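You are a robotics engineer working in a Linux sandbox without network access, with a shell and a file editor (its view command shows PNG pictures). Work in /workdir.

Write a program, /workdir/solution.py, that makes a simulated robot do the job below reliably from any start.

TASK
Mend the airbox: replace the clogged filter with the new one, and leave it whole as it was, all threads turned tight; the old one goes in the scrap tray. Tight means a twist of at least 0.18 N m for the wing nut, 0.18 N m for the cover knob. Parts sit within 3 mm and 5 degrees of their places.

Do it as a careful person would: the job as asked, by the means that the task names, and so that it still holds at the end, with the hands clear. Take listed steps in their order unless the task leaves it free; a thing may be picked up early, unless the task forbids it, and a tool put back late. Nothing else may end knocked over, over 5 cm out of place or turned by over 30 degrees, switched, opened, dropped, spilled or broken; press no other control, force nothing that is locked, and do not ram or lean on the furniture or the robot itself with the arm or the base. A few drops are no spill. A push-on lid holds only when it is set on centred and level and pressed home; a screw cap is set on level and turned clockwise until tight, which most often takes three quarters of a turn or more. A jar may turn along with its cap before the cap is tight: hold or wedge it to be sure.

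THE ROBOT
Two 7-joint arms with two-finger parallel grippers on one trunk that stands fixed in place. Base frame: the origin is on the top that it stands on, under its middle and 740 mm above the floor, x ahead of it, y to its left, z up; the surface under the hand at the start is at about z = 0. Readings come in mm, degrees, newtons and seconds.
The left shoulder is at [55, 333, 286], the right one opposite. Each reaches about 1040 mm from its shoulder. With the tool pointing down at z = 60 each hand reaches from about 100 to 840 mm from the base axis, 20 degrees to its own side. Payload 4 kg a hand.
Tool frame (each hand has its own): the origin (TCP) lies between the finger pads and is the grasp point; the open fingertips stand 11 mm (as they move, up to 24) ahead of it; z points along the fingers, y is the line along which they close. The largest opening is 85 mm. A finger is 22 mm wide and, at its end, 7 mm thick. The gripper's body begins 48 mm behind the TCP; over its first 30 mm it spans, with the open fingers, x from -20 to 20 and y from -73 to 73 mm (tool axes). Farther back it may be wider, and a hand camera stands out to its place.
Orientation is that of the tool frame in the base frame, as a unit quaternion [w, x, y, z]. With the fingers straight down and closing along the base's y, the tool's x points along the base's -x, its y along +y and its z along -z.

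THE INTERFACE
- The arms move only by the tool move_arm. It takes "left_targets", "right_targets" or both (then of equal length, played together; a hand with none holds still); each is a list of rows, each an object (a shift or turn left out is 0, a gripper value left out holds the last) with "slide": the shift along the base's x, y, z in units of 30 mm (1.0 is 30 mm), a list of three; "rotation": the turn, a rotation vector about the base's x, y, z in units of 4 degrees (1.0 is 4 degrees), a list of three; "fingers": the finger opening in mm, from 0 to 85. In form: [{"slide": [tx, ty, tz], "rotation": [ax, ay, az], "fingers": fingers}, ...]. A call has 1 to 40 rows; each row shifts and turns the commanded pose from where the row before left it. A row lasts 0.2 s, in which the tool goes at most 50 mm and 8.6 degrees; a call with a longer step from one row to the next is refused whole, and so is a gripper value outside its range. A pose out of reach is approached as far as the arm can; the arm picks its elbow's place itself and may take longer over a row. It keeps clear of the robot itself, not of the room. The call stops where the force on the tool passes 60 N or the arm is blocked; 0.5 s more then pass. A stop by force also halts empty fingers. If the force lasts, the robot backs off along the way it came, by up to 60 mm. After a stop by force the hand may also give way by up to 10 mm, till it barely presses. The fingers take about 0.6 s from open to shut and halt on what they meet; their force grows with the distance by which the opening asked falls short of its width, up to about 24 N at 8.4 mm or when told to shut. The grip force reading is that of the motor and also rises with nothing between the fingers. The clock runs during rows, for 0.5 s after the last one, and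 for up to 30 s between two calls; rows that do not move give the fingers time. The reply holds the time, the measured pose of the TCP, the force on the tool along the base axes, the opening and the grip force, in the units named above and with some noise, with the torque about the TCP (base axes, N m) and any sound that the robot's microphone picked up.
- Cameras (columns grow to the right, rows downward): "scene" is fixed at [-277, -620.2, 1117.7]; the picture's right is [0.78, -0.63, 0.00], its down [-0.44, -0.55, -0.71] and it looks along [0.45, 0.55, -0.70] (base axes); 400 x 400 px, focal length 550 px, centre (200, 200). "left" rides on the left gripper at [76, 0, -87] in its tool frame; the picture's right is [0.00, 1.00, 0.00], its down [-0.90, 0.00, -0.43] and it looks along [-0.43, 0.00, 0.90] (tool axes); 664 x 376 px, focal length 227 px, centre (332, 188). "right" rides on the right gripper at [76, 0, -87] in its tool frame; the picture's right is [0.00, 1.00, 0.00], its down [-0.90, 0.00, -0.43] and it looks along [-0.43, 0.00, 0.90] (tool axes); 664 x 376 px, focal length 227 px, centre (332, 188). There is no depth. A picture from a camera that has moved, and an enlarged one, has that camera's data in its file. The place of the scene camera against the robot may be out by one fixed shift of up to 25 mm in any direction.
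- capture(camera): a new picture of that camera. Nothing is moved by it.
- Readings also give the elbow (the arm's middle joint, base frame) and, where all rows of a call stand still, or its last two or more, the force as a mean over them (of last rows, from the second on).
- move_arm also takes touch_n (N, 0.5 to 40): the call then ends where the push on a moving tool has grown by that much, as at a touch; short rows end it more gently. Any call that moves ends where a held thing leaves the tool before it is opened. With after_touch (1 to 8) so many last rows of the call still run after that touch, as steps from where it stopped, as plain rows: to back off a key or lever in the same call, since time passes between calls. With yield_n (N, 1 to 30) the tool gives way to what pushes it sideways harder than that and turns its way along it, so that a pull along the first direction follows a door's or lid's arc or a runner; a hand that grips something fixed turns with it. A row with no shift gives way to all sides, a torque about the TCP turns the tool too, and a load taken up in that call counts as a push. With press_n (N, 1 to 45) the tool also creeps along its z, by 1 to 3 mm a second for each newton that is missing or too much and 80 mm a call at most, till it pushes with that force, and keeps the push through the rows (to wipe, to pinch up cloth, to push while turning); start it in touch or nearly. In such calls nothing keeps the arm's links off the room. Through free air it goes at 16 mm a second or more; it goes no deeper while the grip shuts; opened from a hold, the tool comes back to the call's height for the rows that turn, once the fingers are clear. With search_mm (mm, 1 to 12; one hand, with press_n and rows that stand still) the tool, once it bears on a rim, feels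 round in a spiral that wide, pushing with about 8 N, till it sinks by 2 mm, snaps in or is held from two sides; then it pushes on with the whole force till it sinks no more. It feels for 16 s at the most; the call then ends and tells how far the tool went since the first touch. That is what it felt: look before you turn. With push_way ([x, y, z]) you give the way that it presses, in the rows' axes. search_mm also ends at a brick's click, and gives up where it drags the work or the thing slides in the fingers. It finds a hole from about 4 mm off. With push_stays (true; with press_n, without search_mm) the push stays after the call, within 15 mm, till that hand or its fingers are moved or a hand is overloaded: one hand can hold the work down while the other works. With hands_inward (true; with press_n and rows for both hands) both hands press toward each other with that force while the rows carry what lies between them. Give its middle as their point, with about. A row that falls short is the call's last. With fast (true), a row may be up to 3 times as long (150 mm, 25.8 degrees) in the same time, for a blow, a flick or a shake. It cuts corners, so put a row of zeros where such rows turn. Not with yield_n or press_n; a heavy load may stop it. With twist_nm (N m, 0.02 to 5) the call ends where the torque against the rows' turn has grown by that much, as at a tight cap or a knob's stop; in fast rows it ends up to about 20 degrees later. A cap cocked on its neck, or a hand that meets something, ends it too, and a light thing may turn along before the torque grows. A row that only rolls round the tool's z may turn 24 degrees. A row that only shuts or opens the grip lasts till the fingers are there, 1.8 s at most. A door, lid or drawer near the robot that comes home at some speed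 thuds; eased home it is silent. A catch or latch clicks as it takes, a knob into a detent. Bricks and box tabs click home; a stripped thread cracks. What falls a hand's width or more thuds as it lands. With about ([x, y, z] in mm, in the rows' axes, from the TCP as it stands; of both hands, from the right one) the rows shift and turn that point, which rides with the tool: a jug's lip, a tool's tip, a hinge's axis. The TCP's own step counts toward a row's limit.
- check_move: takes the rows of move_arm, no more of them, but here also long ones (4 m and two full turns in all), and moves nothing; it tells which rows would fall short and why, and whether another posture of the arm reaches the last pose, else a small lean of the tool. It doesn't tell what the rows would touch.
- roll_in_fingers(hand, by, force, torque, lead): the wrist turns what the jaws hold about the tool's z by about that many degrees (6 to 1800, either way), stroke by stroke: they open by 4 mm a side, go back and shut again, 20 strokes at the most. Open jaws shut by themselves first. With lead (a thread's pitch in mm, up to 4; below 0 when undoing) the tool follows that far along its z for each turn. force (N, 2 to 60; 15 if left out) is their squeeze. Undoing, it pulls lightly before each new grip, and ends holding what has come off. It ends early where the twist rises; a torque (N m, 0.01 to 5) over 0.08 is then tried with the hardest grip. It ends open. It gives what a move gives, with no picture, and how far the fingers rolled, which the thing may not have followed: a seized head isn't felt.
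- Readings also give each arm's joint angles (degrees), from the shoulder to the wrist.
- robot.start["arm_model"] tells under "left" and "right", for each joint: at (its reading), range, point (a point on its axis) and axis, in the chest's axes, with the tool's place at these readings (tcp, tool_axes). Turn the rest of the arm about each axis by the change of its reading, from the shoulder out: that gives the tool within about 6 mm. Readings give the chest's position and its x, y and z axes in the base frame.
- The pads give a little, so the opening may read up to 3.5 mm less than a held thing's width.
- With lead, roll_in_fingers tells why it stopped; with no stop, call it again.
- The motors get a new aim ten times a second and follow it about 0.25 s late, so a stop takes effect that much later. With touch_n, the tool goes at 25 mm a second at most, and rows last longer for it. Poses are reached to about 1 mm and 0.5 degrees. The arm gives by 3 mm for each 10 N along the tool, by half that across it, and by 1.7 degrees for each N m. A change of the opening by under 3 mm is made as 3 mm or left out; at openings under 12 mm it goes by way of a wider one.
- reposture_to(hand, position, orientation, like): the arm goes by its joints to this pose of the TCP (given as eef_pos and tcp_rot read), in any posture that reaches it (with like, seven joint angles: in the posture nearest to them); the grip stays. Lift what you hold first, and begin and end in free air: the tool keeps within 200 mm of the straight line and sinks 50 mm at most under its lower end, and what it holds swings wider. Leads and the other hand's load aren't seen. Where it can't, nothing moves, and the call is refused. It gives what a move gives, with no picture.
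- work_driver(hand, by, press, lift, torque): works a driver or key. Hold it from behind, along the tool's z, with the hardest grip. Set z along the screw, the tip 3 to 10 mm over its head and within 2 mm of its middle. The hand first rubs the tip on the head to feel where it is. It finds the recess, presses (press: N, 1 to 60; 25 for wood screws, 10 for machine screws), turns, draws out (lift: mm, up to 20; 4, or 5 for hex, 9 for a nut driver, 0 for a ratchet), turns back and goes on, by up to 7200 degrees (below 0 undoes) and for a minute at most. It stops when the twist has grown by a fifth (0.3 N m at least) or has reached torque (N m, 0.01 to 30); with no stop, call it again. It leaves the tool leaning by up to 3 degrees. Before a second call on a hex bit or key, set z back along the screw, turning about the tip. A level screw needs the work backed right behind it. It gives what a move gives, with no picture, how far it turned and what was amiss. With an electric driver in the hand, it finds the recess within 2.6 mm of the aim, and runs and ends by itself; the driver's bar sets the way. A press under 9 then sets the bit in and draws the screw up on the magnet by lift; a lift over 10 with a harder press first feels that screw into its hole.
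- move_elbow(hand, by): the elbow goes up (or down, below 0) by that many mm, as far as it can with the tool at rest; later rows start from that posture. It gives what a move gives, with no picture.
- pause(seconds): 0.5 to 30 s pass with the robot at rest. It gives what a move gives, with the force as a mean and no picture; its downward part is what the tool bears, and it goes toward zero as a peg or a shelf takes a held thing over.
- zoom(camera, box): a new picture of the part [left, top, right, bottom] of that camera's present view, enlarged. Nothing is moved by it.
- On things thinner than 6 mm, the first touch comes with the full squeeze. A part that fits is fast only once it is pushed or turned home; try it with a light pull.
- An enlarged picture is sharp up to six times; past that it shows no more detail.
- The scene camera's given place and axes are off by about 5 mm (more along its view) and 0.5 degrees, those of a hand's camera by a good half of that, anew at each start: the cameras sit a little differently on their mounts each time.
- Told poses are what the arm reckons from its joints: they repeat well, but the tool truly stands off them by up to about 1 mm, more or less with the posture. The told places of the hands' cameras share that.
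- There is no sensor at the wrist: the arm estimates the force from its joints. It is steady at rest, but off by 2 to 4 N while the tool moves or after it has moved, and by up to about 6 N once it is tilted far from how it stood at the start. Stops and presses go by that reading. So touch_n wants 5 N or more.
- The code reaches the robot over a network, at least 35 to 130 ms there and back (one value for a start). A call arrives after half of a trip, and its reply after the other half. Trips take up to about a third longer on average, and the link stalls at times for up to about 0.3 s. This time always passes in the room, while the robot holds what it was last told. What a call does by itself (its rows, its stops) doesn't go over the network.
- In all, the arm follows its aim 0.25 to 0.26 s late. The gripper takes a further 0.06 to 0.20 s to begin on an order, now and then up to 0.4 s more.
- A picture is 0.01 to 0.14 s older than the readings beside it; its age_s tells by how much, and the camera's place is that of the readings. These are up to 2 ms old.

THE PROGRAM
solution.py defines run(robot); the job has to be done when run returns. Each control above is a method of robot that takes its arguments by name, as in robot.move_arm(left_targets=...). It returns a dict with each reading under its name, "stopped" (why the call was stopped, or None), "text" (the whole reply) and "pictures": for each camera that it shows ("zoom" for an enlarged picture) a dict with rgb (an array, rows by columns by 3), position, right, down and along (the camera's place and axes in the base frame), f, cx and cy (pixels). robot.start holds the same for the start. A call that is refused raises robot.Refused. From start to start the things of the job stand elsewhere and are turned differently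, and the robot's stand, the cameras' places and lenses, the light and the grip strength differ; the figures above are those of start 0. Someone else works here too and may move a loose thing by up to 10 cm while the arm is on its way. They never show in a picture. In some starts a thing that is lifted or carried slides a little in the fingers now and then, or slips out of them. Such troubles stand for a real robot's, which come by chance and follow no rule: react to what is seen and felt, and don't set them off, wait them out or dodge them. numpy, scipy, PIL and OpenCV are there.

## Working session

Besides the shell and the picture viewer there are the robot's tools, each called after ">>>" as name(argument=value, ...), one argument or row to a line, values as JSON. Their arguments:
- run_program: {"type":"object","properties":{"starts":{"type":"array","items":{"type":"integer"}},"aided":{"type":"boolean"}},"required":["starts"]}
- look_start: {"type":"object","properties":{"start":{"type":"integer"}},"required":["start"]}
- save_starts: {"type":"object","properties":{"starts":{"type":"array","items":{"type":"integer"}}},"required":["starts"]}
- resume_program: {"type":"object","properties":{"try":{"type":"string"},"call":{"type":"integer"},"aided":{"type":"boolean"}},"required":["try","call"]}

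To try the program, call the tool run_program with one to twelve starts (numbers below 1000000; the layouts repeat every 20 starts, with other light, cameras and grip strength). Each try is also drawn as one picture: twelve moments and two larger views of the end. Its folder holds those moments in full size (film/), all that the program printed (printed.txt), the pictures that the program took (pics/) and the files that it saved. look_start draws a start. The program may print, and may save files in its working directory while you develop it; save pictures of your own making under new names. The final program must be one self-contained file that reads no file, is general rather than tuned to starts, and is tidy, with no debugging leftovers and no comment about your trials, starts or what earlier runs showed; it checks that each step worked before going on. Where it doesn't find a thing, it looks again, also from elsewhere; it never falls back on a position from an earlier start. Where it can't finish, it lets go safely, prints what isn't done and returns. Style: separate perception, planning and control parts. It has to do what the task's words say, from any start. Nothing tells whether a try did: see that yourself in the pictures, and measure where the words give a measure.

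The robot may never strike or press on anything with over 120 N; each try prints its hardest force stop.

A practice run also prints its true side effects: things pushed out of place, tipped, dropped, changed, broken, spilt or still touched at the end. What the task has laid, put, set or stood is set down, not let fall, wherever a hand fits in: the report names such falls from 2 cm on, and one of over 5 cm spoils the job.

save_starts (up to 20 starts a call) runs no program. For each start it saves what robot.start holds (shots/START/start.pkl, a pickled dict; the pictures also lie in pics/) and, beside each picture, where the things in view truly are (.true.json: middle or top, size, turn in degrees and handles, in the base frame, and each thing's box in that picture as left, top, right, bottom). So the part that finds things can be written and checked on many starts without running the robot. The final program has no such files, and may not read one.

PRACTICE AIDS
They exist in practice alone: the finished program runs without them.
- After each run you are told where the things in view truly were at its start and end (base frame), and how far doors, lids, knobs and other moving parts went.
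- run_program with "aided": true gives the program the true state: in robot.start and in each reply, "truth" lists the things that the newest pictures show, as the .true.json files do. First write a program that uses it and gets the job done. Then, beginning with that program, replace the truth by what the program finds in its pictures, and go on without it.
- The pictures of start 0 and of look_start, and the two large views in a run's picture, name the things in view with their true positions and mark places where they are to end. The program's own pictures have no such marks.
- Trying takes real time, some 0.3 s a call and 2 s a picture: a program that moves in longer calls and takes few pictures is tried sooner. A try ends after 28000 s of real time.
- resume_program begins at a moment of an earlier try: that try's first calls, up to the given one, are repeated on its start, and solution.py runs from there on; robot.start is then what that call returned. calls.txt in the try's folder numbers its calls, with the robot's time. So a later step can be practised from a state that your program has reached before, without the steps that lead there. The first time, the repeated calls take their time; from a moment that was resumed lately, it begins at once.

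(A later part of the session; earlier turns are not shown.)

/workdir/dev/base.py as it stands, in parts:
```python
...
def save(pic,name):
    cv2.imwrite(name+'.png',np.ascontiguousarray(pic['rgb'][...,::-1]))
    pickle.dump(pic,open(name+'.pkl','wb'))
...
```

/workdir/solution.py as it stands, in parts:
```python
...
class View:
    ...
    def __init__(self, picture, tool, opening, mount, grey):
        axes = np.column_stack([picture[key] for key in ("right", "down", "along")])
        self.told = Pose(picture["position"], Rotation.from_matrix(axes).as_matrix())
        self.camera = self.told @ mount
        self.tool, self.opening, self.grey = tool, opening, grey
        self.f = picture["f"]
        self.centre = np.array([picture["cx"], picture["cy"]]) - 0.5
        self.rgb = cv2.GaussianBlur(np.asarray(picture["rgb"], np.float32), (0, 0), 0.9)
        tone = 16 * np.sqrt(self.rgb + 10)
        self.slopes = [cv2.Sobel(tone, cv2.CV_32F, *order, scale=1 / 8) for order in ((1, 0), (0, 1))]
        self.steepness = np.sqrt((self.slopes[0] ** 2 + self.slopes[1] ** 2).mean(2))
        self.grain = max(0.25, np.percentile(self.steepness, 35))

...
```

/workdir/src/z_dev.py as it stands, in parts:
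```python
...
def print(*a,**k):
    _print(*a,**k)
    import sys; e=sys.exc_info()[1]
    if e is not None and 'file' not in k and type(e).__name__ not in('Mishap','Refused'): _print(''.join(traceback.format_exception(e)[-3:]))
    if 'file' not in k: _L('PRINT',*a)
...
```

>>> run_program(
  starts=[260,261,262,263,264,265,266,267,268,269,270,271],
  aided=false,
)

```text
start 260: the program ran to its end; ended at 1170 s after 675 calls; force stops 0; side effects: none; picture: runs/049_start260/film.png
truly, at the start (base frame, mm): new filter middle [425.0, 236.0, 25.0], turned -55.0 degrees; airbox cover middle [250.0, 150.0, 80.0], turned -90.0 degrees; cover knob middle [250.0, 150.0, 136.0], turned -90.0 degrees; scrap tray top [370.0, -230.0, 4.0], turned -90.0 degrees; ball bearing middle [290.0, -90.0, 7.0], turned -85.0 degrees; scrap tray middle [370.0, -230.0, 15.0], turned -90.0 degrees; leaflet middle [612.0, 242.0, 133.0], turned -89.0 degrees
truly, at the end (base frame, mm): new filter middle [250.0, 151.0, 61.0], turned -1.0 degrees; airbox cover middle [250.0, 150.0, 80.0], turned -90.0 degrees; cover knob middle [250.0, 150.0, 136.0], turned -121.0 degrees; clogged filter middle [357.0, -265.0, 29.0], turned -164.0 degrees; scrap tray top [370.0, -230.0, 4.0], turned -90.0 degrees; scrap tray middle [370.0, -230.0, 15.0], turned -90.0 degrees
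The wing nut holds 0.77 N m.
The cover knob holds 0.43 N m.
The airbox is mended.

start 261: the program ran to its end; ended at 1201 s after 679 calls; force stops 0; side effects: none; picture: runs/049_start261/film.png
truly, at the start (base frame, mm): new filter middle [165.0, 319.0, 25.0], turned -180.0 degrees; airbox cover middle [150.0, 50.0, 80.0], turned -90.0 degrees; cover knob middle [150.0, 50.0, 136.0], turned -90.0 degrees; scrap tray top [270.0, -330.0, 4.0], turned -90.0 degrees; leaflet middle [476.0, 17.0, 133.0], turned -107.0 degrees; ball bearing middle [190.0, -190.0, 7.0], turned -85.0 degrees; spray can middle [590.0, 550.0, 98.0], turned -100.0 degrees
truly, at the end (base frame, mm): new filter middle [150.0, 50.0, 61.0], turned -163.0 degrees; airbox cover middle [150.0, 50.0, 80.0], turned -90.0 degrees; cover knob middle [150.0, 50.0, 136.0], turned -101.0 degrees; clogged filter middle [273.0, -330.0, 29.0], turned 120.0 degrees; scrap tray top [270.0, -330.0, 4.0], turned -90.0 degrees; oil bottle middle [570.0, -430.0, 102.0], turned -80.0 degrees; scrap tray middle [270.0, -330.0, 15.0], turned -90.0 degrees
take off the retainer: it slipped out of the fingers
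The wing nut holds 0.36 N m.
The cover knob holds 0.37 N m.
The airbox is mended.

start 262: the program ran to its end; ended at 1157 s after 671 calls; force stops 0; side effects: none; picture: runs/049_start262/film.png
truly, at the start (base frame, mm): new filter middle [306.0, -39.0, 25.0], turned -51.0 degrees; airbox cover middle [200.0, -50.0, 80.0], turned -90.0 degrees; cover knob middle [200.0, -50.0, 136.0], turned -90.0 degrees; scrap tray top [320.0, -430.0, 4.0], turned -90.0 degrees; oil bottle middle [620.0, -530.0, 102.0], turned -80.0 degrees; scrap tray middle [320.0, -430.0, 15.0], turned -90.0 degrees; leaflet middle [545.0, 148.0, 133.0], turned -80.0 degrees; ball bearing middle [240.0, -290.0, 7.0], turned -85.0 degrees
truly, at the end (base frame, mm): new filter middle [200.0, -50.0, 61.0], turned 42.0 degrees; airbox cover middle [200.0, -50.0, 80.0], turned -90.0 degrees; cover knob middle [200.0, -50.0, 136.0], turned -83.0 degrees; clogged filter middle [323.0, -428.0, 29.0], turned 146.0 degrees; scrap tray top [320.0, -430.0, 4.0], turned -90.0 degrees; scrap tray middle [320.0, -430.0, 15.0], turned -90.0 degrees; ball bearing middle [240.0, -290.0, 7.0], turned -85.0 degrees
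The wing nut holds 0.65 N m.
put on the cover: it slipped out of the fingers
The cover knob holds 0.46 N m.
The airbox is mended.

start 263: the program ran to its end; ended at 1204 s after 683 calls; force stops 0; side effects: none; picture: runs/049_start263/film.png
truly, at the start (base frame, mm): new filter middle [320.0, 273.0, 25.0], turned 65.0 degrees; airbox cover middle [200.0, 100.0, 80.0], turned -90.0 degrees; cover knob middle [200.0, 100.0, 136.0], turned -90.0 degrees; scrap tray top [320.0, -280.0, 4.0], turned -90.0 degrees; leaflet middle [557.0, 80.0, 133.0], turned -94.0 degrees; ball bearing middle [240.0, -140.0, 7.0], turned -85.0 degrees; scrap tray middle [320.0, -280.0, 15.0], turned -90.0 degrees; spray can middle [640.0, 600.0, 98.0], turned -100.0 degrees
truly, at the end (base frame, mm): new filter middle [200.0, 100.0, 61.0], turned 63.0 degrees; airbox cover middle [200.0, 99.0, 80.0], turned -90.0 degrees; cover knob middle [200.0, 100.0, 136.0], turned 133.0 degrees; clogged filter middle [322.0, -281.0, 29.0], turned 75.0 degrees; scrap tray top [320.0, -280.0, 4.0], turned -90.0 degrees; scrap tray middle [320.0, -280.0, 15.0], turned -90.0 degrees
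The wing nut holds 0.67 N m.
The cover knob holds 0.74 N m.
The airbox is mended.

start 264: the program ran to its end; ended at 1174 s after 667 calls; force stops 0; side effects: none; picture: runs/049_start264/film.png
truly, at the start (base frame, mm): new filter middle [331.0, 351.0, 25.0], turned -113.0 degrees; airbox cover middle [200.0, 150.0, 80.0], turned -90.0 degrees; cover knob middle [200.0, 150.0, 136.0], turned -90.0 degrees; scrap tray top [320.0, -230.0, 4.0], turned -90.0 degrees; ball bearing middle [240.0, -90.0, 7.0], turned -85.0 degrees; leaflet middle [577.0, 367.0, 133.0], turned -86.0 degrees; scrap tray middle [320.0, -230.0, 15.0], turned -90.0 degrees; spray can middle [640.0, 650.0, 98.0], turned -100.0 degrees
truly, at the end (base frame, mm): new filter middle [200.0, 150.0, 61.0], turned -54.0 degrees; airbox cover middle [200.0, 150.0, 80.0], turned -90.0 degrees; cover knob middle [200.0, 150.0, 136.0], turned -126.0 degrees; clogged filter middle [322.0, -228.0, 29.0], turned -180.0 degrees; scrap tray top [320.0, -230.0, 4.0], turned -90.0 degrees; oil bottle middle [620.0, -330.0, 102.0], turned -80.0 degrees; scrap tray middle [320.0, -230.0, 15.0], turned -90.0 degrees
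The wing nut holds 0.52 N m.
The cover knob holds 0.69 N m.
The airbox is mended.

start 265: the program ran to its end; ended at 1191 s after 698 calls; force stops 0; side effects: none; picture: runs/049_start265/film.png
truly, at the start (base frame, mm): new filter middle [243.0, 462.0, 25.0], turned 7.0 degrees; airbox cover middle [250.0, 150.0, 80.0], turned -90.0 degrees; cover knob middle [250.0, 150.0, 136.0], turned -90.0 degrees; scrap tray top [370.0, -230.0, 4.0], turned -90.0 degrees; ball bearing middle [290.0, -90.0, 7.0], turned -85.0 degrees; leaflet middle [516.0, 349.0, 133.0], turned -100.0 degrees; scrap tray middle [370.0, -230.0, 15.0], turned -90.0 degrees; spray can middle [690.0, 650.0, 98.0], turned -100.0 degrees
truly, at the end (base frame, mm): new filter middle [250.0, 150.0, 61.0], turned 91.0 degrees; airbox cover middle [251.0, 149.0, 80.0], turned -89.0 degrees; cover knob middle [250.0, 150.0, 136.0], turned -90.0 degrees; clogged filter middle [372.0, -229.0, 29.0], turned -165.0 degrees; scrap tray top [370.0, -230.0, 4.0], turned -90.0 degrees; scrap tray middle [370.0, -230.0, 15.0], turned -90.0 degrees
The wing nut holds 0.67 N m.
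The cover knob holds 0.48 N m.
The airbox is mended.

start 266: the program ran to its end; ended at 1197 s after 698 calls; force stops 0; side effects: none; picture: runs/049_start266/film.png
truly, at the start (base frame, mm): new filter middle [362.0, 444.0, 25.0], turned 11.0 degrees; airbox cover middle [283.0, 212.0, 80.0], turned -135.0 degrees; cover knob middle [283.0, 212.0, 136.0], turned -135.0 degrees; scrap tray top [99.0, -141.0, 4.0], turned -135.0 degrees; leaflet middle [592.0, 156.0, 133.0], turned -147.0 degrees; ball bearing middle [141.0, 14.0, 7.0], turned -130.0 degrees
truly, at the end (base frame, mm): new filter middle [283.0, 212.0, 61.0], turned 16.0 degrees; airbox cover middle [283.0, 212.0, 80.0], turned -135.0 degrees; cover knob middle [283.0, 212.0, 136.0], turned -113.0 degrees; clogged filter middle [98.0, -141.0, 29.0], turned 135.0 degrees; scrap tray top [99.0, -141.0, 4.0], turned -135.0 degrees; oil bottle middle [240.0, -424.0, 102.0], turned -125.0 degrees
have the new filter at hand: it slipped out of the fingers
The wing nut holds 0.62 N m.
The cover knob holds 0.62 N m.
The airbox is mended.

start 267: the program ran to its end; ended at 1247 s after 706 calls; force stops 0; side effects: none; picture: runs/049_start267/film.png
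truly, at the start (base frame, mm): new filter middle [258.0, 256.0, 25.0], turned 24.0 degrees; airbox cover middle [200.0, -50.0, 80.0], turned -90.0 degrees; cover knob middle [200.0, -50.0, 136.0], turned -90.0 degrees; scrap tray top [320.0, -430.0, 4.0], turned -90.0 degrees; leaflet middle [544.0, 134.0, 133.0], turned -78.0 degrees; ball bearing middle [240.0, -290.0, 7.0], turned -85.0 degrees
truly, at the end (base frame, mm): new filter middle [200.0, -50.0, 61.0], turned 101.0 degrees; airbox cover middle [201.0, -50.0, 80.0], turned -90.0 degrees; cover knob middle [200.0, -50.0, 136.0], turned -128.0 degrees; clogged filter middle [323.0, -433.0, 29.0], turned 60.0 degrees; scrap tray top [320.0, -430.0, 4.0], turned -90.0 degrees; scrap tray middle [320.0, -430.0, 15.0], turned -90.0 degrees; ball bearing middle [240.0, -290.0, 7.0], turned -85.0 degrees
put on the new filter: it slipped out of the fingers
put on the retainer: it slipped out of the fingers
The wing nut holds 0.63 N m.
The cover knob holds 0.53 N m.
The airbox is mended.

start 268: the program ran to its end; ended at 1170 s after 675 calls; force stops 0; side effects: none; picture: runs/049_start268/film.png
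truly, at the start (base frame, mm): new filter middle [221.0, 322.0, 25.0], turned 12.0 degrees; airbox cover middle [200.0, -50.0, 80.0], turned -90.0 degrees; cover knob middle [200.0, -50.0, 136.0], turned -90.0 degrees; scrap tray top [320.0, -430.0, 4.0], turned -90.0 degrees; leaflet middle [507.0, 62.0, 133.0], turned -70.0 degrees; oil bottle middle [620.0, -530.0, 102.0], turned -80.0 degrees; scrap tray middle [320.0, -430.0, 15.0], turned -90.0 degrees; ball bearing middle [240.0, -290.0, 7.0], turned -85.0 degrees
truly, at the end (base frame, mm): new filter middle [200.0, -50.0, 61.0], turned 45.0 degrees; airbox cover middle [200.0, -49.0, 80.0], turned -90.0 degrees; cover knob middle [200.0, -50.0, 136.0], turned -123.0 degrees; clogged filter middle [322.0, -432.0, 29.0], turned 45.0 degrees; scrap tray top [320.0, -430.0, 4.0], turned -90.0 degrees; scrap tray middle [320.0, -430.0, 15.0], turned -90.0 degrees; ball bearing middle [240.0, -290.0, 7.0], turned -85.0 degrees
The wing nut holds 0.80 N m.
The cover knob holds 0.42 N m.
The airbox is mended.

start 269: the program ran to its end; ended at 1161 s after 658 calls; force stops 0; side effects: none; picture: runs/049_start269/film.png
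truly, at the start (base frame, mm): new filter middle [224.0, 262.0, 25.0], turned -89.0 degrees; airbox cover middle [200.0, 0.0, 80.0], turned -90.0 degrees; cover knob middle [200.0, 0.0, 136.0], turned -90.0 degrees; scrap tray top [320.0, -380.0, 4.0], turned -90.0 degrees; leaflet middle [491.0, 137.0, 133.0], turned -95.0 degrees; ball bearing middle [240.0, -240.0, 7.0], turned -85.0 degrees; scrap tray middle [320.0, -380.0, 15.0], turned -90.0 degrees; oil bottle middle [620.0, -480.0, 102.0], turned -80.0 degrees
truly, at the end (base frame, mm): new filter middle [200.0, 0.0, 61.0], turned -38.0 degrees; airbox cover middle [200.0, 1.0, 80.0], turned -90.0 degrees; cover knob middle [200.0, 0.0, 136.0], turned -123.0 degrees; clogged filter middle [323.0, -381.0, 29.0], turned 150.0 degrees; scrap tray top [320.0, -380.0, 4.0], turned -90.0 degrees; scrap tray middle [320.0, -380.0, 15.0], turned -90.0 degrees; ball bearing middle [240.0, -240.0, 7.0], turned -85.0 degrees
The wing nut holds 0.46 N m.
The cover knob holds 0.87 N m.
The airbox is mended.

start 270: the program ran to its end; ended at 1256 s after 711 calls; force stops 0; side effects: none; picture: runs/049_start270/film.png
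truly, at the start (base frame, mm): new filter middle [216.0, 438.0, 25.0], turned -107.0 degrees; airbox cover middle [150.0, 50.0, 80.0], turned -90.0 degrees; cover knob middle [150.0, 50.0, 136.0], turned -90.0 degrees; scrap tray top [270.0, -330.0, 4.0], turned -90.0 degrees; leaflet middle [500.0, 180.0, 133.0], turned -89.0 degrees
truly, at the end (base frame, mm): new filter middle [150.0, 50.0, 61.0], turned -150.0 degrees; airbox cover middle [151.0, 50.0, 80.0], turned -90.0 degrees; cover knob middle [150.0, 50.0, 136.0], turned -107.0 degrees; clogged filter middle [275.0, -331.0, 29.0], turned 121.0 degrees; scrap tray top [270.0, -330.0, 4.0], turned -90.0 degrees; oil bottle middle [570.0, -430.0, 102.0], turned -80.0 degrees; scrap tray middle [270.0, -330.0, 15.0], turned -90.0 degrees
The wing nut holds 0.40 N m.
The cover knob holds 0.63 N m.
The airbox is mended.

start 271: the program ran to its end; ended at 1197 s after 695 calls; force stops 0; side effects: none; picture: runs/049_start271/film.png
truly, at the start (base frame, mm): new filter middle [234.0, 430.0, 25.0], turned 173.0 degrees; airbox cover middle [250.0, 150.0, 80.0], turned -90.0 degrees; cover knob middle [250.0, 150.0, 136.0], turned -90.0 degrees; scrap tray top [370.0, -230.0, 4.0], turned -90.0 degrees; leaflet middle [511.0, 365.0, 133.0], turned -93.0 degrees; spray can middle [690.0, 650.0, 98.0], turned -100.0 degrees; ball bearing middle [290.0, -90.0, 7.0], turned -85.0 degrees
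truly, at the end (base frame, mm): new filter middle [250.0, 151.0, 61.0], turned -74.0 degrees; airbox cover middle [249.0, 150.0, 80.0], turned -90.0 degrees; cover knob middle [250.0, 150.0, 136.0], turned -102.0 degrees; clogged filter middle [370.0, -228.0, 29.0], turned -165.0 degrees; scrap tray top [370.0, -230.0, 4.0], turned -90.0 degrees; scrap tray middle [370.0, -230.0, 15.0], turned -90.0 degrees; leaflet middle [511.0, 365.0, 133.0], turned -93.0 degrees
The wing nut holds 0.63 N m.
The cover knob holds 0.59 N m.
The airbox is mended.
```

```bash
cd /workdir; cp solution.py dev/banked_049.py; cp -r src dev/src_049; cd runs/049_start260; python3 - <<'EOF'
import glob,json,numpy as np,cv2
from PIL import Image
tiles=[]; cx,cy=370,-230
for f in sorted(glob.glob('pics/*.png')):
    if 'scene' in f: continue
    j=json.load(open(f[:-4]+'.json')); im=np.array(Image.open(f).convert('RGB'))
    X,Y=np.meshgrid(np.linspace(cx-130,cx+130,260),np.linspace(cy-130,cy+130,260))
    P=np.stack([X,Y,np.full_like(X,29)],-1)-j['position']
    d=P@j['along']; u=j['cx']+j['f']*(P@j['right'])/d; v=j['cy']+j['f']*(P@j['down'])/d
    ok=(d>0)&(u>0)&(v>0)&(u<im.shape[1])&(v<im.shape[0])
    if ok[80:180,80:180].mean()>0.6:
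        t=cv2.remap(im,u.astype('f4'),v.astype('f4'),cv2.INTER_LINEAR)
        pts=np.array([(72,-51),(72,51),(66,57),(-66,57),(-72,51),(-72,-51),(-66,-57),(66,-57)])[:,::-1]+130
        cv2.polylines(t,[pts.astype('i4')],True,(0,255,0),1)
        cv2.putText(t,f[5:-4],(3,12),0,0.45,(255,255,0)); tiles.append(t)
print(len(tiles))
tiles=tiles[-18:]; tiles+=[np.zeros_like(tiles[0])]*(-len(tiles)%6)
Image.fromarray(np.vstack([np.hstack(tiles[i:i+6]) for i in range(0,len(tiles),6)])).save('/tmp/tray260.png')
EOF
```

```text
20
```

View /workdir/runs/049_start260/film.png

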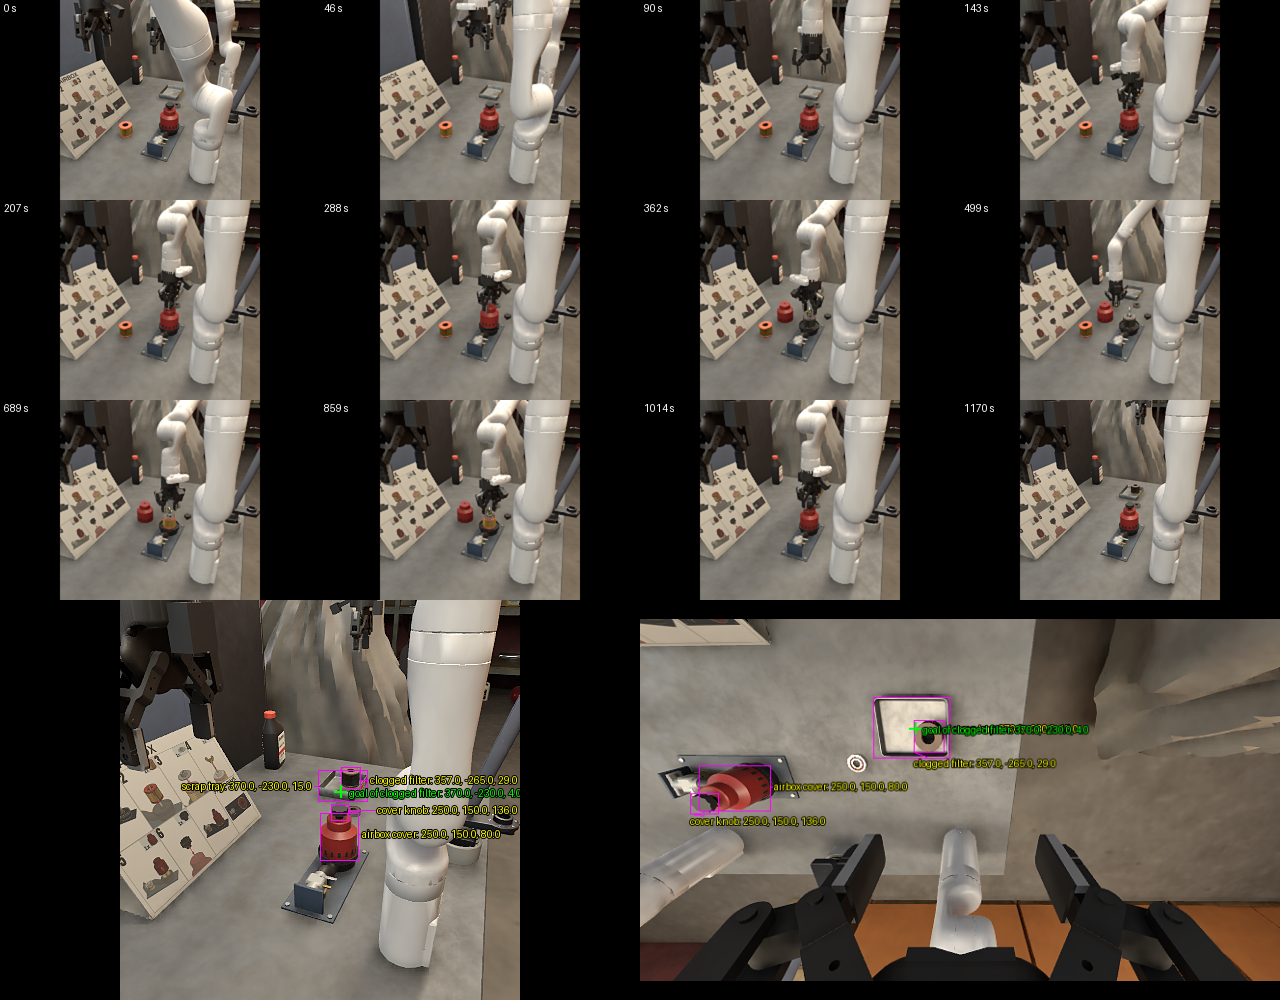

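View /tmp/tray260.png

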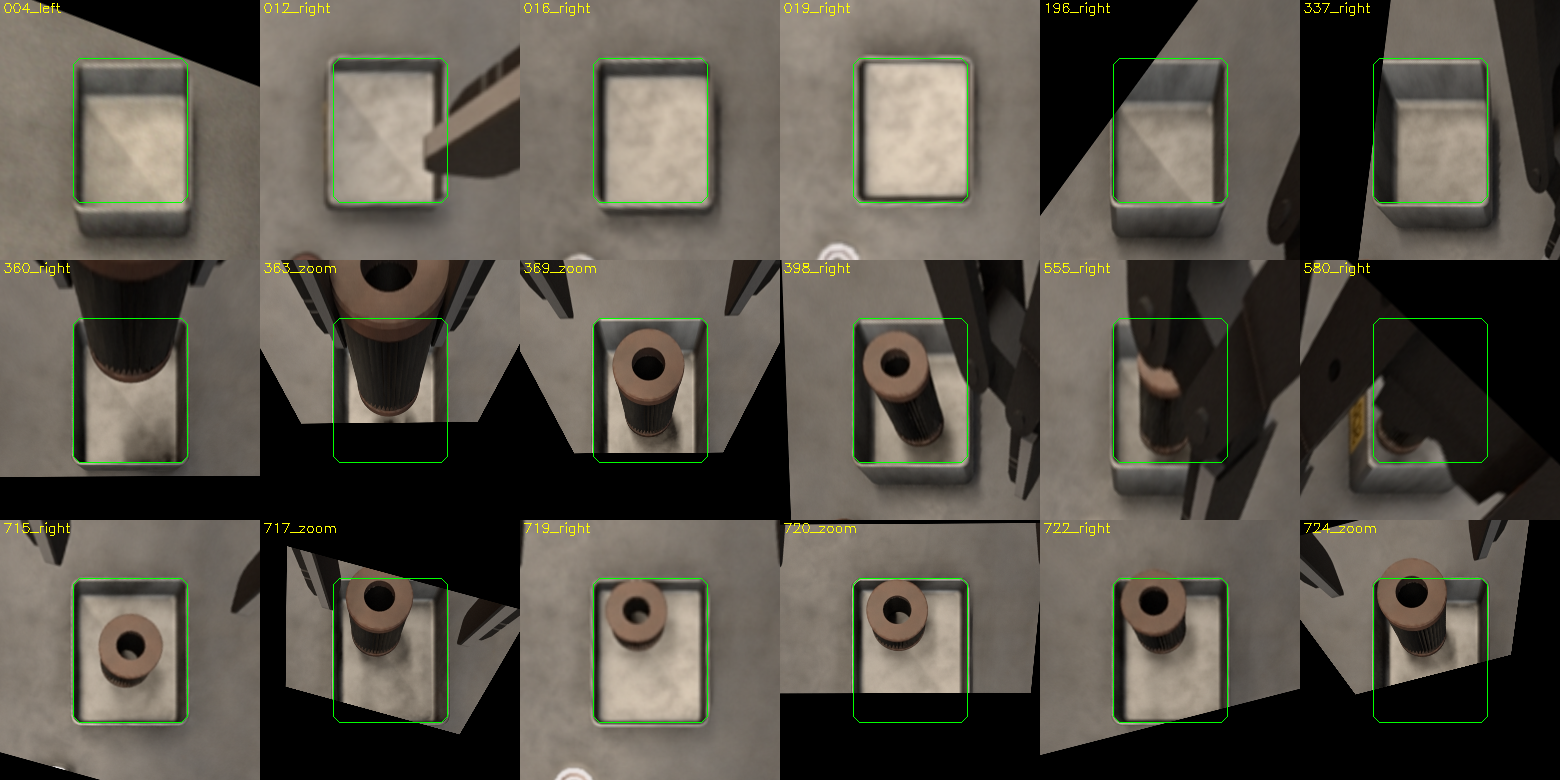

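>>> run_program(
  starts=[272,273,274,275,276,277,278,279,285,286,297,299],
  aided=false,
)

```text
start 272: the program ran to its end; ended at 1204 s after 680 calls; force stops 0; side effects: none; picture: runs/050_start272/film.png
truly, at the start (base frame, mm): new filter middle [367.0, 311.0, 25.0], turned 56.0 degrees; airbox cover middle [250.0, 150.0, 80.0], turned -90.0 degrees; cover knob middle [250.0, 150.0, 136.0], turned -90.0 degrees; scrap tray top [370.0, -230.0, 4.0], turned -90.0 degrees; leaflet middle [602.0, 160.0, 133.0], turned -97.0 degrees; spray can middle [690.0, 650.0, 98.0], turned -100.0 degrees; ball bearing middle [290.0, -90.0, 7.0], turned -85.0 degrees; scrap tray middle [370.0, -230.0, 15.0], turned -90.0 degrees
truly, at the end (base frame, mm): new filter middle [251.0, 150.0, 61.0], turned 64.0 degrees; airbox cover middle [250.0, 151.0, 80.0], turned -90.0 degrees; cover knob middle [250.0, 150.0, 136.0], turned -125.0 degrees; clogged filter middle [369.0, -229.0, 29.0], turned -165.0 degrees; scrap tray top [370.0, -230.0, 4.0], turned -90.0 degrees; scrap tray middle [370.0, -230.0, 15.0], turned -90.0 degrees
The wing nut holds 0.85 N m.
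The cover knob holds 0.36 N m.
The airbox is mended.

start 273: the program ran to its end; ended at 1134 s after 663 calls; force stops 0; side effects: none; picture: runs/050_start273/film.png
truly, at the start (base frame, mm): new filter middle [357.0, 176.0, 25.0], turned -155.0 degrees; airbox cover middle [250.0, 150.0, 80.0], turned -90.0 degrees; cover knob middle [250.0, 150.0, 136.0], turned -90.0 degrees; scrap tray top [370.0, -230.0, 4.0], turned -90.0 degrees; leaflet middle [586.0, 350.0, 133.0], turned -111.0 degrees; ball bearing middle [290.0, -90.0, 7.0], turned -85.0 degrees; scrap tray middle [370.0, -230.0, 15.0], turned -90.0 degrees
truly, at the end (base frame, mm): new filter middle [250.0, 150.0, 61.0], turned -146.0 degrees; airbox cover middle [251.0, 150.0, 80.0], turned -90.0 degrees; cover knob middle [250.0, 150.0, 136.0], turned -117.0 degrees; clogged filter middle [370.0, -229.0, 29.0], turned -164.0 degrees; scrap tray top [370.0, -230.0, 4.0], turned -90.0 degrees; scrap tray middle [370.0, -230.0, 15.0], turned -90.0 degrees
take off the wing nut: it slipped out of the fingers
The wing nut holds 0.54 N m.
The cover knob holds 0.60 N m.
The airbox is mended.

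start 274: the program ran to its end; ended at 1458 s after 844 calls; force stops 0; side effects: none; picture: runs/050_start274/film.png
truly, at the start (base frame, mm): new filter middle [348.0, 331.0, 25.0], turned -61.0 degrees; airbox cover middle [200.0, 0.0, 80.0], turned -90.0 degrees; cover knob middle [200.0, 0.0, 136.0], turned -90.0 degrees; scrap tray top [320.0, -380.0, 4.0], turned -90.0 degrees; leaflet middle [553.0, 184.0, 133.0], turned -101.0 degrees; ball bearing middle [240.0, -240.0, 7.0], turned -85.0 degrees; scrap tray middle [320.0, -380.0, 15.0], turned -90.0 degrees; oil bottle middle [620.0, -480.0, 102.0], turned -80.0 degrees
truly, at the end (base frame, mm): new filter middle [200.0, 0.0, 61.0], turned -69.0 degrees; airbox cover middle [200.0, 0.0, 80.0], turned -90.0 degrees; cover knob middle [200.0, 0.0, 136.0], turned -81.0 degrees; clogged filter middle [322.0, -381.0, 29.0], turned 60.0 degrees; scrap tray top [320.0, -380.0, 4.0], turned -90.0 degrees; scrap tray middle [320.0, -380.0, 15.0], turned -90.0 degrees; ball bearing middle [240.0, -240.0, 7.0], turned -85.0 degrees
put on the retainer: it slipped out of the fingers
put on the retainer: it slipped out of the fingers
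put on the retainer: it slipped out of the fingers
put on the retainer: the fingers did not close on it squarely
The wing nut holds 0.56 N m.
The cover knob holds 0.75 N m.
The airbox is mended.

start 275: the program ran to its end; ended at 1285 s after 711 calls; force stops 0; side effects: none; picture: runs/050_start275/film.png
truly, at the start (base frame, mm): new filter middle [449.0, 490.0, 25.0], turned -116.0 degrees; airbox cover middle [200.0, 50.0, 80.0], turned -90.0 degrees; cover knob middle [200.0, 50.0, 136.0], turned -90.0 degrees; scrap tray top [320.0, -330.0, 4.0], turned -90.0 degrees; leaflet middle [555.0, 186.0, 133.0], turned -79.0 degrees; ball bearing middle [240.0, -190.0, 7.0], turned -85.0 degrees; scrap tray middle [320.0, -330.0, 15.0], turned -90.0 degrees; spray can middle [640.0, 550.0, 98.0], turned -100.0 degrees
truly, at the end (base frame, mm): new filter middle [200.0, 50.0, 61.0], turned -150.0 degrees; airbox cover middle [200.0, 51.0, 80.0], turned -90.0 degrees; cover knob middle [200.0, 50.0, 136.0], turned -122.0 degrees; clogged filter middle [322.0, -330.0, 29.0], turned 75.0 degrees; scrap tray top [320.0, -330.0, 4.0], turned -90.0 degrees; scrap tray middle [320.0, -330.0, 15.0], turned -90.0 degrees; oil bottle middle [620.0, -430.0, 102.0], turned -80.0 degrees
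take off the wing nut: it slipped out of the fingers
The wing nut holds 0.56 N m.
The cover knob holds 0.52 N m.
The airbox is mended.

start 276: the program ran to its end; ended at 1204 s after 699 calls; force stops 0; side effects: none; picture: runs/050_start276/film.png
truly, at the start (base frame, mm): new filter middle [217.0, 344.0, 25.0], turned -107.0 degrees; airbox cover middle [150.0, 0.0, 80.0], turned -90.0 degrees; cover knob middle [150.0, 0.0, 136.0], turned -90.0 degrees; scrap tray top [270.0, -380.0, 4.0], turned -90.0 degrees; leaflet middle [491.0, 55.0, 133.0], turned -73.0 degrees; ball bearing middle [190.0, -240.0, 7.0], turned -85.0 degrees; scrap tray middle [270.0, -380.0, 15.0], turned -90.0 degrees; oil bottle middle [570.0, -480.0, 102.0], turned -80.0 degrees
truly, at the end (base frame, mm): new filter middle [150.0, 0.0, 61.0], turned -48.0 degrees; airbox cover middle [150.0, -1.0, 80.0], turned -90.0 degrees; cover knob middle [150.0, 0.0, 136.0], turned -151.0 degrees; clogged filter middle [277.0, -349.0, 29.0], turned 120.0 degrees; scrap tray top [270.0, -380.0, 4.0], turned -90.0 degrees; oil bottle middle [570.0, -480.0, 102.0], turned -80.0 degrees; scrap tray middle [270.0, -380.0, 15.0], turned -90.0 degrees
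The wing nut holds 0.70 N m.
The cover knob holds 0.65 N m.
The airbox is mended.

start 277: the program ran to its end; ended at 2512 s after 1072 calls; force stops 0; side effects: none; picture: runs/050_start277/film.png
truly, at the start (base frame, mm): new filter middle [491.0, 378.0, 25.0], turned -119.0 degrees; airbox cover middle [283.0, 212.0, 80.0], turned -135.0 degrees; cover knob middle [283.0, 212.0, 136.0], turned -135.0 degrees; scrap tray top [99.0, -141.0, 4.0], turned -135.0 degrees; leaflet middle [496.0, 39.0, 133.0], turned -151.0 degrees; ball bearing middle [141.0, 14.0, 7.0], turned -130.0 degrees
truly, at the end (base frame, mm): 
take off the retainer: it slipped out of the fingers
take off the retainer: it is nowhere to be seen
take off the retainer: it is nowhere to be seen
take off the retainer: it is nowhere to be seen
take off the retainer: it is nowhere to be seen
take off the retainer: it is nowhere to be seen
take off the retainer: it is nowhere to be seen
take off the retainer: it is nowhere to be seen
take off the retainer: it is nowhere to be seen
take off the retainer: it is nowhere to be seen
Not done: take off the retainer; put the clogged filter in the scrap tray; put on the new filter; put on the retainer; put on the wing nut; put on the cover; put on the cover knob; see that the clogged filter is still in the tray

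start 278: the program ran to its end; ended at 1215 s after 714 calls; force stops 0; side effects: none; picture: runs/050_start278/film.png
truly, at the start (base frame, mm): new filter middle [203.0, 335.0, 25.0], turned -1.0 degrees; airbox cover middle [150.0, 50.0, 80.0], turned -90.0 degrees; cover knob middle [150.0, 50.0, 136.0], turned -90.0 degrees; scrap tray top [270.0, -330.0, 4.0], turned -90.0 degrees; leaflet middle [489.0, 15.0, 133.0], turned -82.0 degrees
truly, at the end (base frame, mm): new filter middle [150.0, 51.0, 61.0], turned 61.0 degrees; airbox cover middle [150.0, 51.0, 80.0], turned -90.0 degrees; cover knob middle [150.0, 50.0, 136.0], turned -107.0 degrees; clogged filter middle [272.0, -330.0, 29.0], turned 122.0 degrees; scrap tray top [270.0, -330.0, 4.0], turned -90.0 degrees; oil bottle middle [570.0, -430.0, 102.0], turned -80.0 degrees; scrap tray middle [270.0, -330.0, 15.0], turned -90.0 degrees
The wing nut holds 0.78 N m.
The cover knob holds 0.72 N m.
The airbox is mended.

start 279: the program ran to its end; ended at 1190 s after 693 calls; force stops 0; side effects: none; picture: runs/050_start279/film.png
truly, at the start (base frame, mm): new filter middle [328.0, 446.0, 25.0], turned 108.0 degrees; airbox cover middle [200.0, 100.0, 80.0], turned -90.0 degrees; cover knob middle [200.0, 100.0, 136.0], turned -90.0 degrees; scrap tray top [320.0, -280.0, 4.0], turned -90.0 degrees; leaflet middle [459.0, 162.0, 133.0], turned -74.0 degrees; ball bearing middle [240.0, -140.0, 7.0], turned -85.0 degrees; spray can middle [640.0, 600.0, 98.0], turned -100.0 degrees; scrap tray middle [320.0, -280.0, 15.0], turned -90.0 degrees
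truly, at the end (base frame, mm): new filter middle [200.0, 100.0, 61.0], turned 135.0 degrees; airbox cover middle [200.0, 100.0, 80.0], turned -90.0 degrees; cover knob middle [200.0, 100.0, 136.0], turned -86.0 degrees; clogged filter middle [323.0, -280.0, 29.0], turned 76.0 degrees; scrap tray top [320.0, -280.0, 4.0], turned -90.0 degrees; scrap tray middle [320.0, -280.0, 15.0], turned -90.0 degrees; oil bottle middle [620.0, -380.0, 102.0], turned -80.0 degrees
The wing nut holds 0.83 N m.
The cover knob holds 0.59 N m.
The airbox is mended.

start 285: the program ran to its end; ended at 1165 s after 674 calls; force stops 0; side effects: none; picture: runs/050_start285/film.png
truly, at the start (base frame, mm): new filter middle [243.0, 462.0, 25.0], turned 7.0 degrees; airbox cover middle [250.0, 150.0, 80.0], turned -90.0 degrees; cover knob middle [250.0, 150.0, 136.0], turned -90.0 degrees; scrap tray top [370.0, -230.0, 4.0], turned -90.0 degrees; ball bearing middle [290.0, -90.0, 7.0], turned -85.0 degrees; leaflet middle [516.0, 349.0, 133.0], turned -100.0 degrees; scrap tray middle [370.0, -230.0, 15.0], turned -90.0 degrees
truly, at the end (base frame, mm): new filter middle [250.0, 150.0, 61.0], turned 17.0 degrees; airbox cover middle [250.0, 149.0, 80.0], turned -90.0 degrees; cover knob middle [250.0, 150.0, 136.0], turned -43.0 degrees; clogged filter middle [371.0, -226.0, 29.0], turned -165.0 degrees; scrap tray top [370.0, -230.0, 4.0], turned -90.0 degrees; scrap tray middle [370.0, -230.0, 15.0], turned -90.0 degrees
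The wing nut holds 0.35 N m.
The cover knob holds 0.33 N m.
The airbox is mended.

start 286: the program ran to its end; ended at 1192 s after 691 calls; force stops 0; side effects: none; picture: runs/050_start286/film.png
truly, at the start (base frame, mm): new filter middle [362.0, 444.0, 25.0], turned 11.0 degrees; airbox cover middle [283.0, 212.0, 80.0], turned -135.0 degrees; cover knob middle [283.0, 212.0, 136.0], turned -135.0 degrees; scrap tray top [99.0, -141.0, 4.0], turned -135.0 degrees; leaflet middle [592.0, 156.0, 133.0], turned -147.0 degrees
truly, at the end (base frame, mm): new filter middle [283.0, 212.0, 61.0], turned -11.0 degrees; airbox cover middle [283.0, 211.0, 80.0], turned -135.0 degrees; cover knob middle [283.0, 212.0, 136.0], turned -127.0 degrees; clogged filter middle [98.0, -141.0, 29.0], turned 135.0 degrees; scrap tray top [99.0, -141.0, 4.0], turned -135.0 degrees; oil bottle middle [240.0, -424.0, 102.0], turned -125.0 degrees
The wing nut holds 0.67 N m.
The cover knob holds 0.55 N m.
The airbox is mended.

start 297: the program ran to its end; ended at 1222 s after 695 calls; force stops 0; side effects: none; picture: runs/050_start297/film.png
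truly, at the start (base frame, mm): new filter middle [491.0, 378.0, 25.0], turned -119.0 degrees; airbox cover middle [283.0, 212.0, 80.0], turned -135.0 degrees; cover knob middle [283.0, 212.0, 136.0], turned -135.0 degrees; scrap tray top [99.0, -141.0, 4.0], turned -135.0 degrees; leaflet middle [496.0, 39.0, 133.0], turned -151.0 degrees; ball bearing middle [141.0, 14.0, 7.0], turned -130.0 degrees; scrap tray middle [99.0, -141.0, 15.0], turned -135.0 degrees
truly, at the end (base frame, mm): new filter middle [283.0, 212.0, 61.0], turned -36.0 degrees; airbox cover middle [284.0, 212.0, 80.0], turned -136.0 degrees; cover knob middle [283.0, 212.0, 136.0], turned 23.0 degrees; clogged filter middle [102.0, -143.0, 29.0], turned 45.0 degrees; scrap tray top [99.0, -141.0, 4.0], turned -135.0 degrees; oil bottle middle [240.0, -424.0, 102.0], turned -125.0 degrees
The wing nut holds 0.75 N m.
The cover knob holds 0.62 N m.
The airbox is mended.

start 299: the program ran to its end; ended at 1167 s after 669 calls; force stops 0; side effects: none; picture: runs/050_start299/film.png
truly, at the start (base frame, mm): new filter middle [328.0, 446.0, 25.0], turned 108.0 degrees; airbox cover middle [200.0, 100.0, 80.0], turned -90.0 degrees; cover knob middle [200.0, 100.0, 136.0], turned -90.0 degrees; scrap tray top [320.0, -280.0, 4.0], turned -90.0 degrees; leaflet middle [459.0, 162.0, 133.0], turned -74.0 degrees
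truly, at the end (base frame, mm): new filter middle [200.0, 100.0, 61.0], turned -179.0 degrees; airbox cover middle [200.0, 100.0, 80.0], turned -90.0 degrees; cover knob middle [200.0, 100.0, 136.0], turned -88.0 degrees; clogged filter middle [324.0, -282.0, 29.0], turned 76.0 degrees; scrap tray top [320.0, -280.0, 4.0], turned -90.0 degrees; scrap tray middle [320.0, -280.0, 15.0], turned -90.0 degrees; oil bottle middle [620.0, -380.0, 102.0], turned -80.0 degrees
The wing nut holds 0.65 N m.
The cover knob holds 0.35 N m.
The airbox is mended.
```

View /workdir/runs/050_start277/film.png

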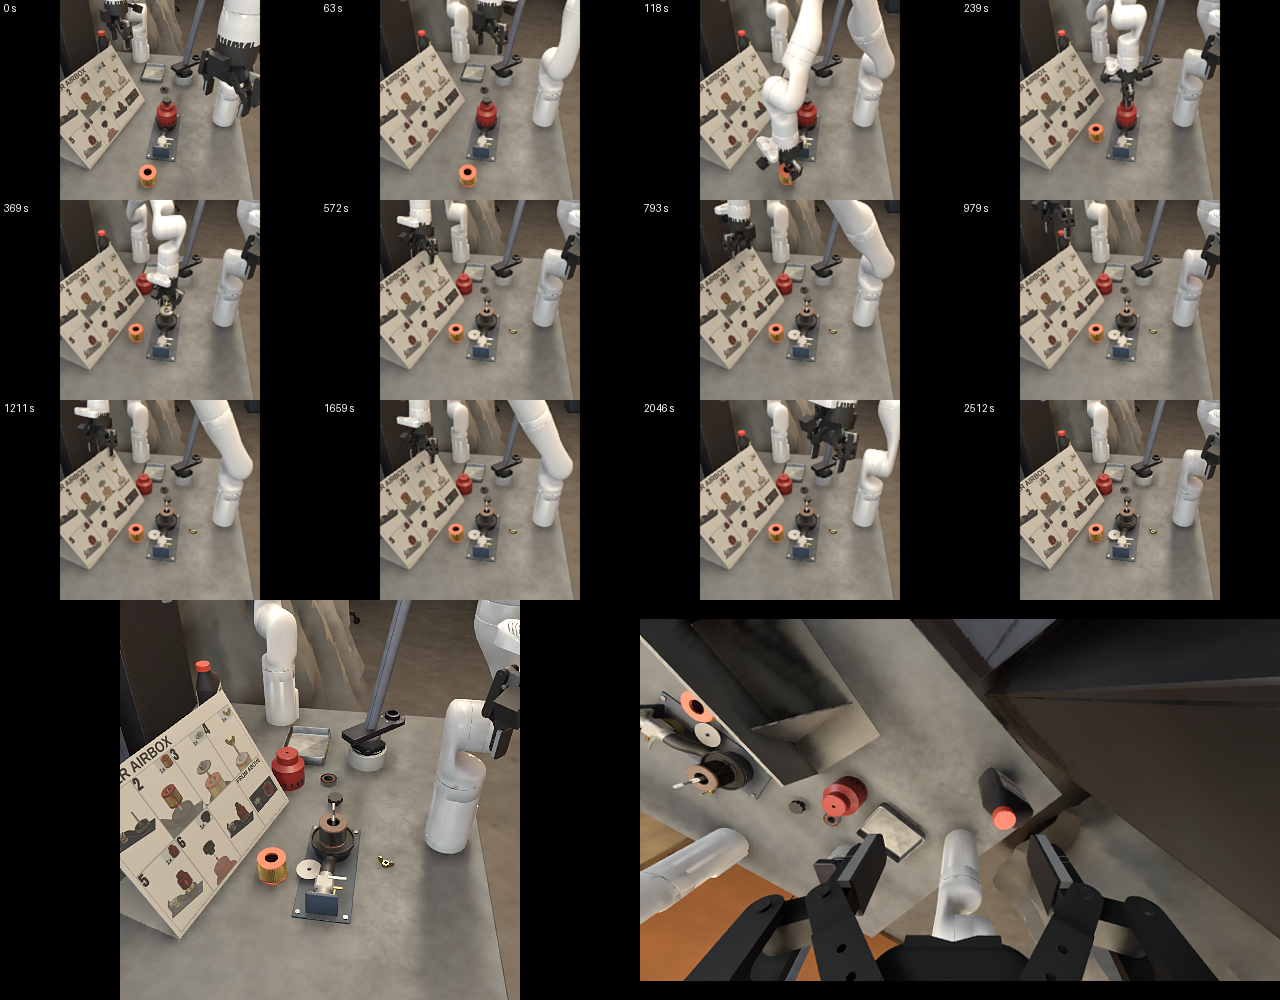

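```bash
cd /workdir/runs/050_start277; python3 - <<'EOF'
import glob,json,numpy as np
fs=sorted(glob.glob('pics/*.png'),key=lambda f:int(f[5:].split('_')[0]))
print(len(fs))
for f in fs:
    n=int(f[5:].split('_')[0])
    if 325<n<480 and 'zoom' not in f:
        j=json.load(open(f[:-4]+'.json')); print(f,np.round(j['position']),np.round(j['along'],2))
EOF
grep -n "def lookouts" -A28 /workdir/src/g_planner.py
```

```text
554
pics/338_right.png [194. 380. 169.] [ 0.15 -0.4  -0.91]
pics/365_right.png [475. -12. 357.] [-0.25 -0.09 -0.96]
pics/380_left.png [474.  -9. 358.] [-0.24 -0.11 -0.96]
pics/394_left.png [365. -60. 358.] [ 0.24  0.11 -0.96]
pics/405_right.png [442.  39. 516.] [-0.27  0.   -0.96]
pics/413_right.png [229.  -0. 521.] [ 0.18 -0.   -0.98]
pics/426_right.png [ 419. -260.  517.] [-0.27  0.   -0.96]
pics/440_left.png [420. 380. 518.] [-0.27  0.   -0.96]
pics/458_right.png [474. -12. 356.] [-0.25 -0.1  -0.96]
pics/471_left.png [473. -10. 358.] [-0.25 -0.11 -0.96]
34:    def lookouts(self, place):
35-        """Hands and poses to search from: first above the place, then over the whole table."""
36-        terrain, near = self.terrain(), []
37-        for hand, turned in itertools.product(self.hands.values(), (70, -110, -20)):
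38-            tool = tool_pose(level(place, 260), hand.reach.easy_yaw(tool_pose(place, 0)) + turned, 10)
39-            if hand.reach.strain(tool) < 5 and terrain.crowding(tool, 85) < BLOCKED:
40-                near.append((hand, tool))
41-        stations = sorted(STATIONS, key=lambda station: apart(station[1].p, place))
42-        return near[:3] + [(self.hands[side], tool) for side, tool in stations]
43-
44-    def handiest(self, terrain, grips):
45-        """Cost, tool pose and hand of the best of these grips for either hand."""
46-        options = []
47-        for hand in self.hands.values():
48-            cost, tool = terrain.best_grip(hand.reach, grips, shunned=self.shunned)
49-            options.append((cost + 3 * (hand is not self.worker), tool, hand))
50-        return cheapest(options)
51-
52-    def righting_grip(self, terrain, part):
53-        """Cost, tool pose and hand for a lying part, with an eye to where it could then be stood up."""
54-        groups, weighed = lying_grips(part), []
55-        options = [(*terrain.best_grip(hand.reach, grips, shunned=self.shunned), hand)
56-                   for hand in self.hands.values() for grips in groups]
57-        options.sort(key=lambda option: option[0])
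58-        for cost, tool, hand in options[:10]:
59-            if cost >= BLOCKED or weighed and cheapest(weighed)[0] < cost + 8:
60-                break
61-            ways = settings(part, tool.inverse() @ part.pose, part.girth(tool), tool_yaw(tool))
62-            parkings = terrain.parkings(hand.reach, ways, self.parking_spots(terrain, part, tool.p)[::2])
```

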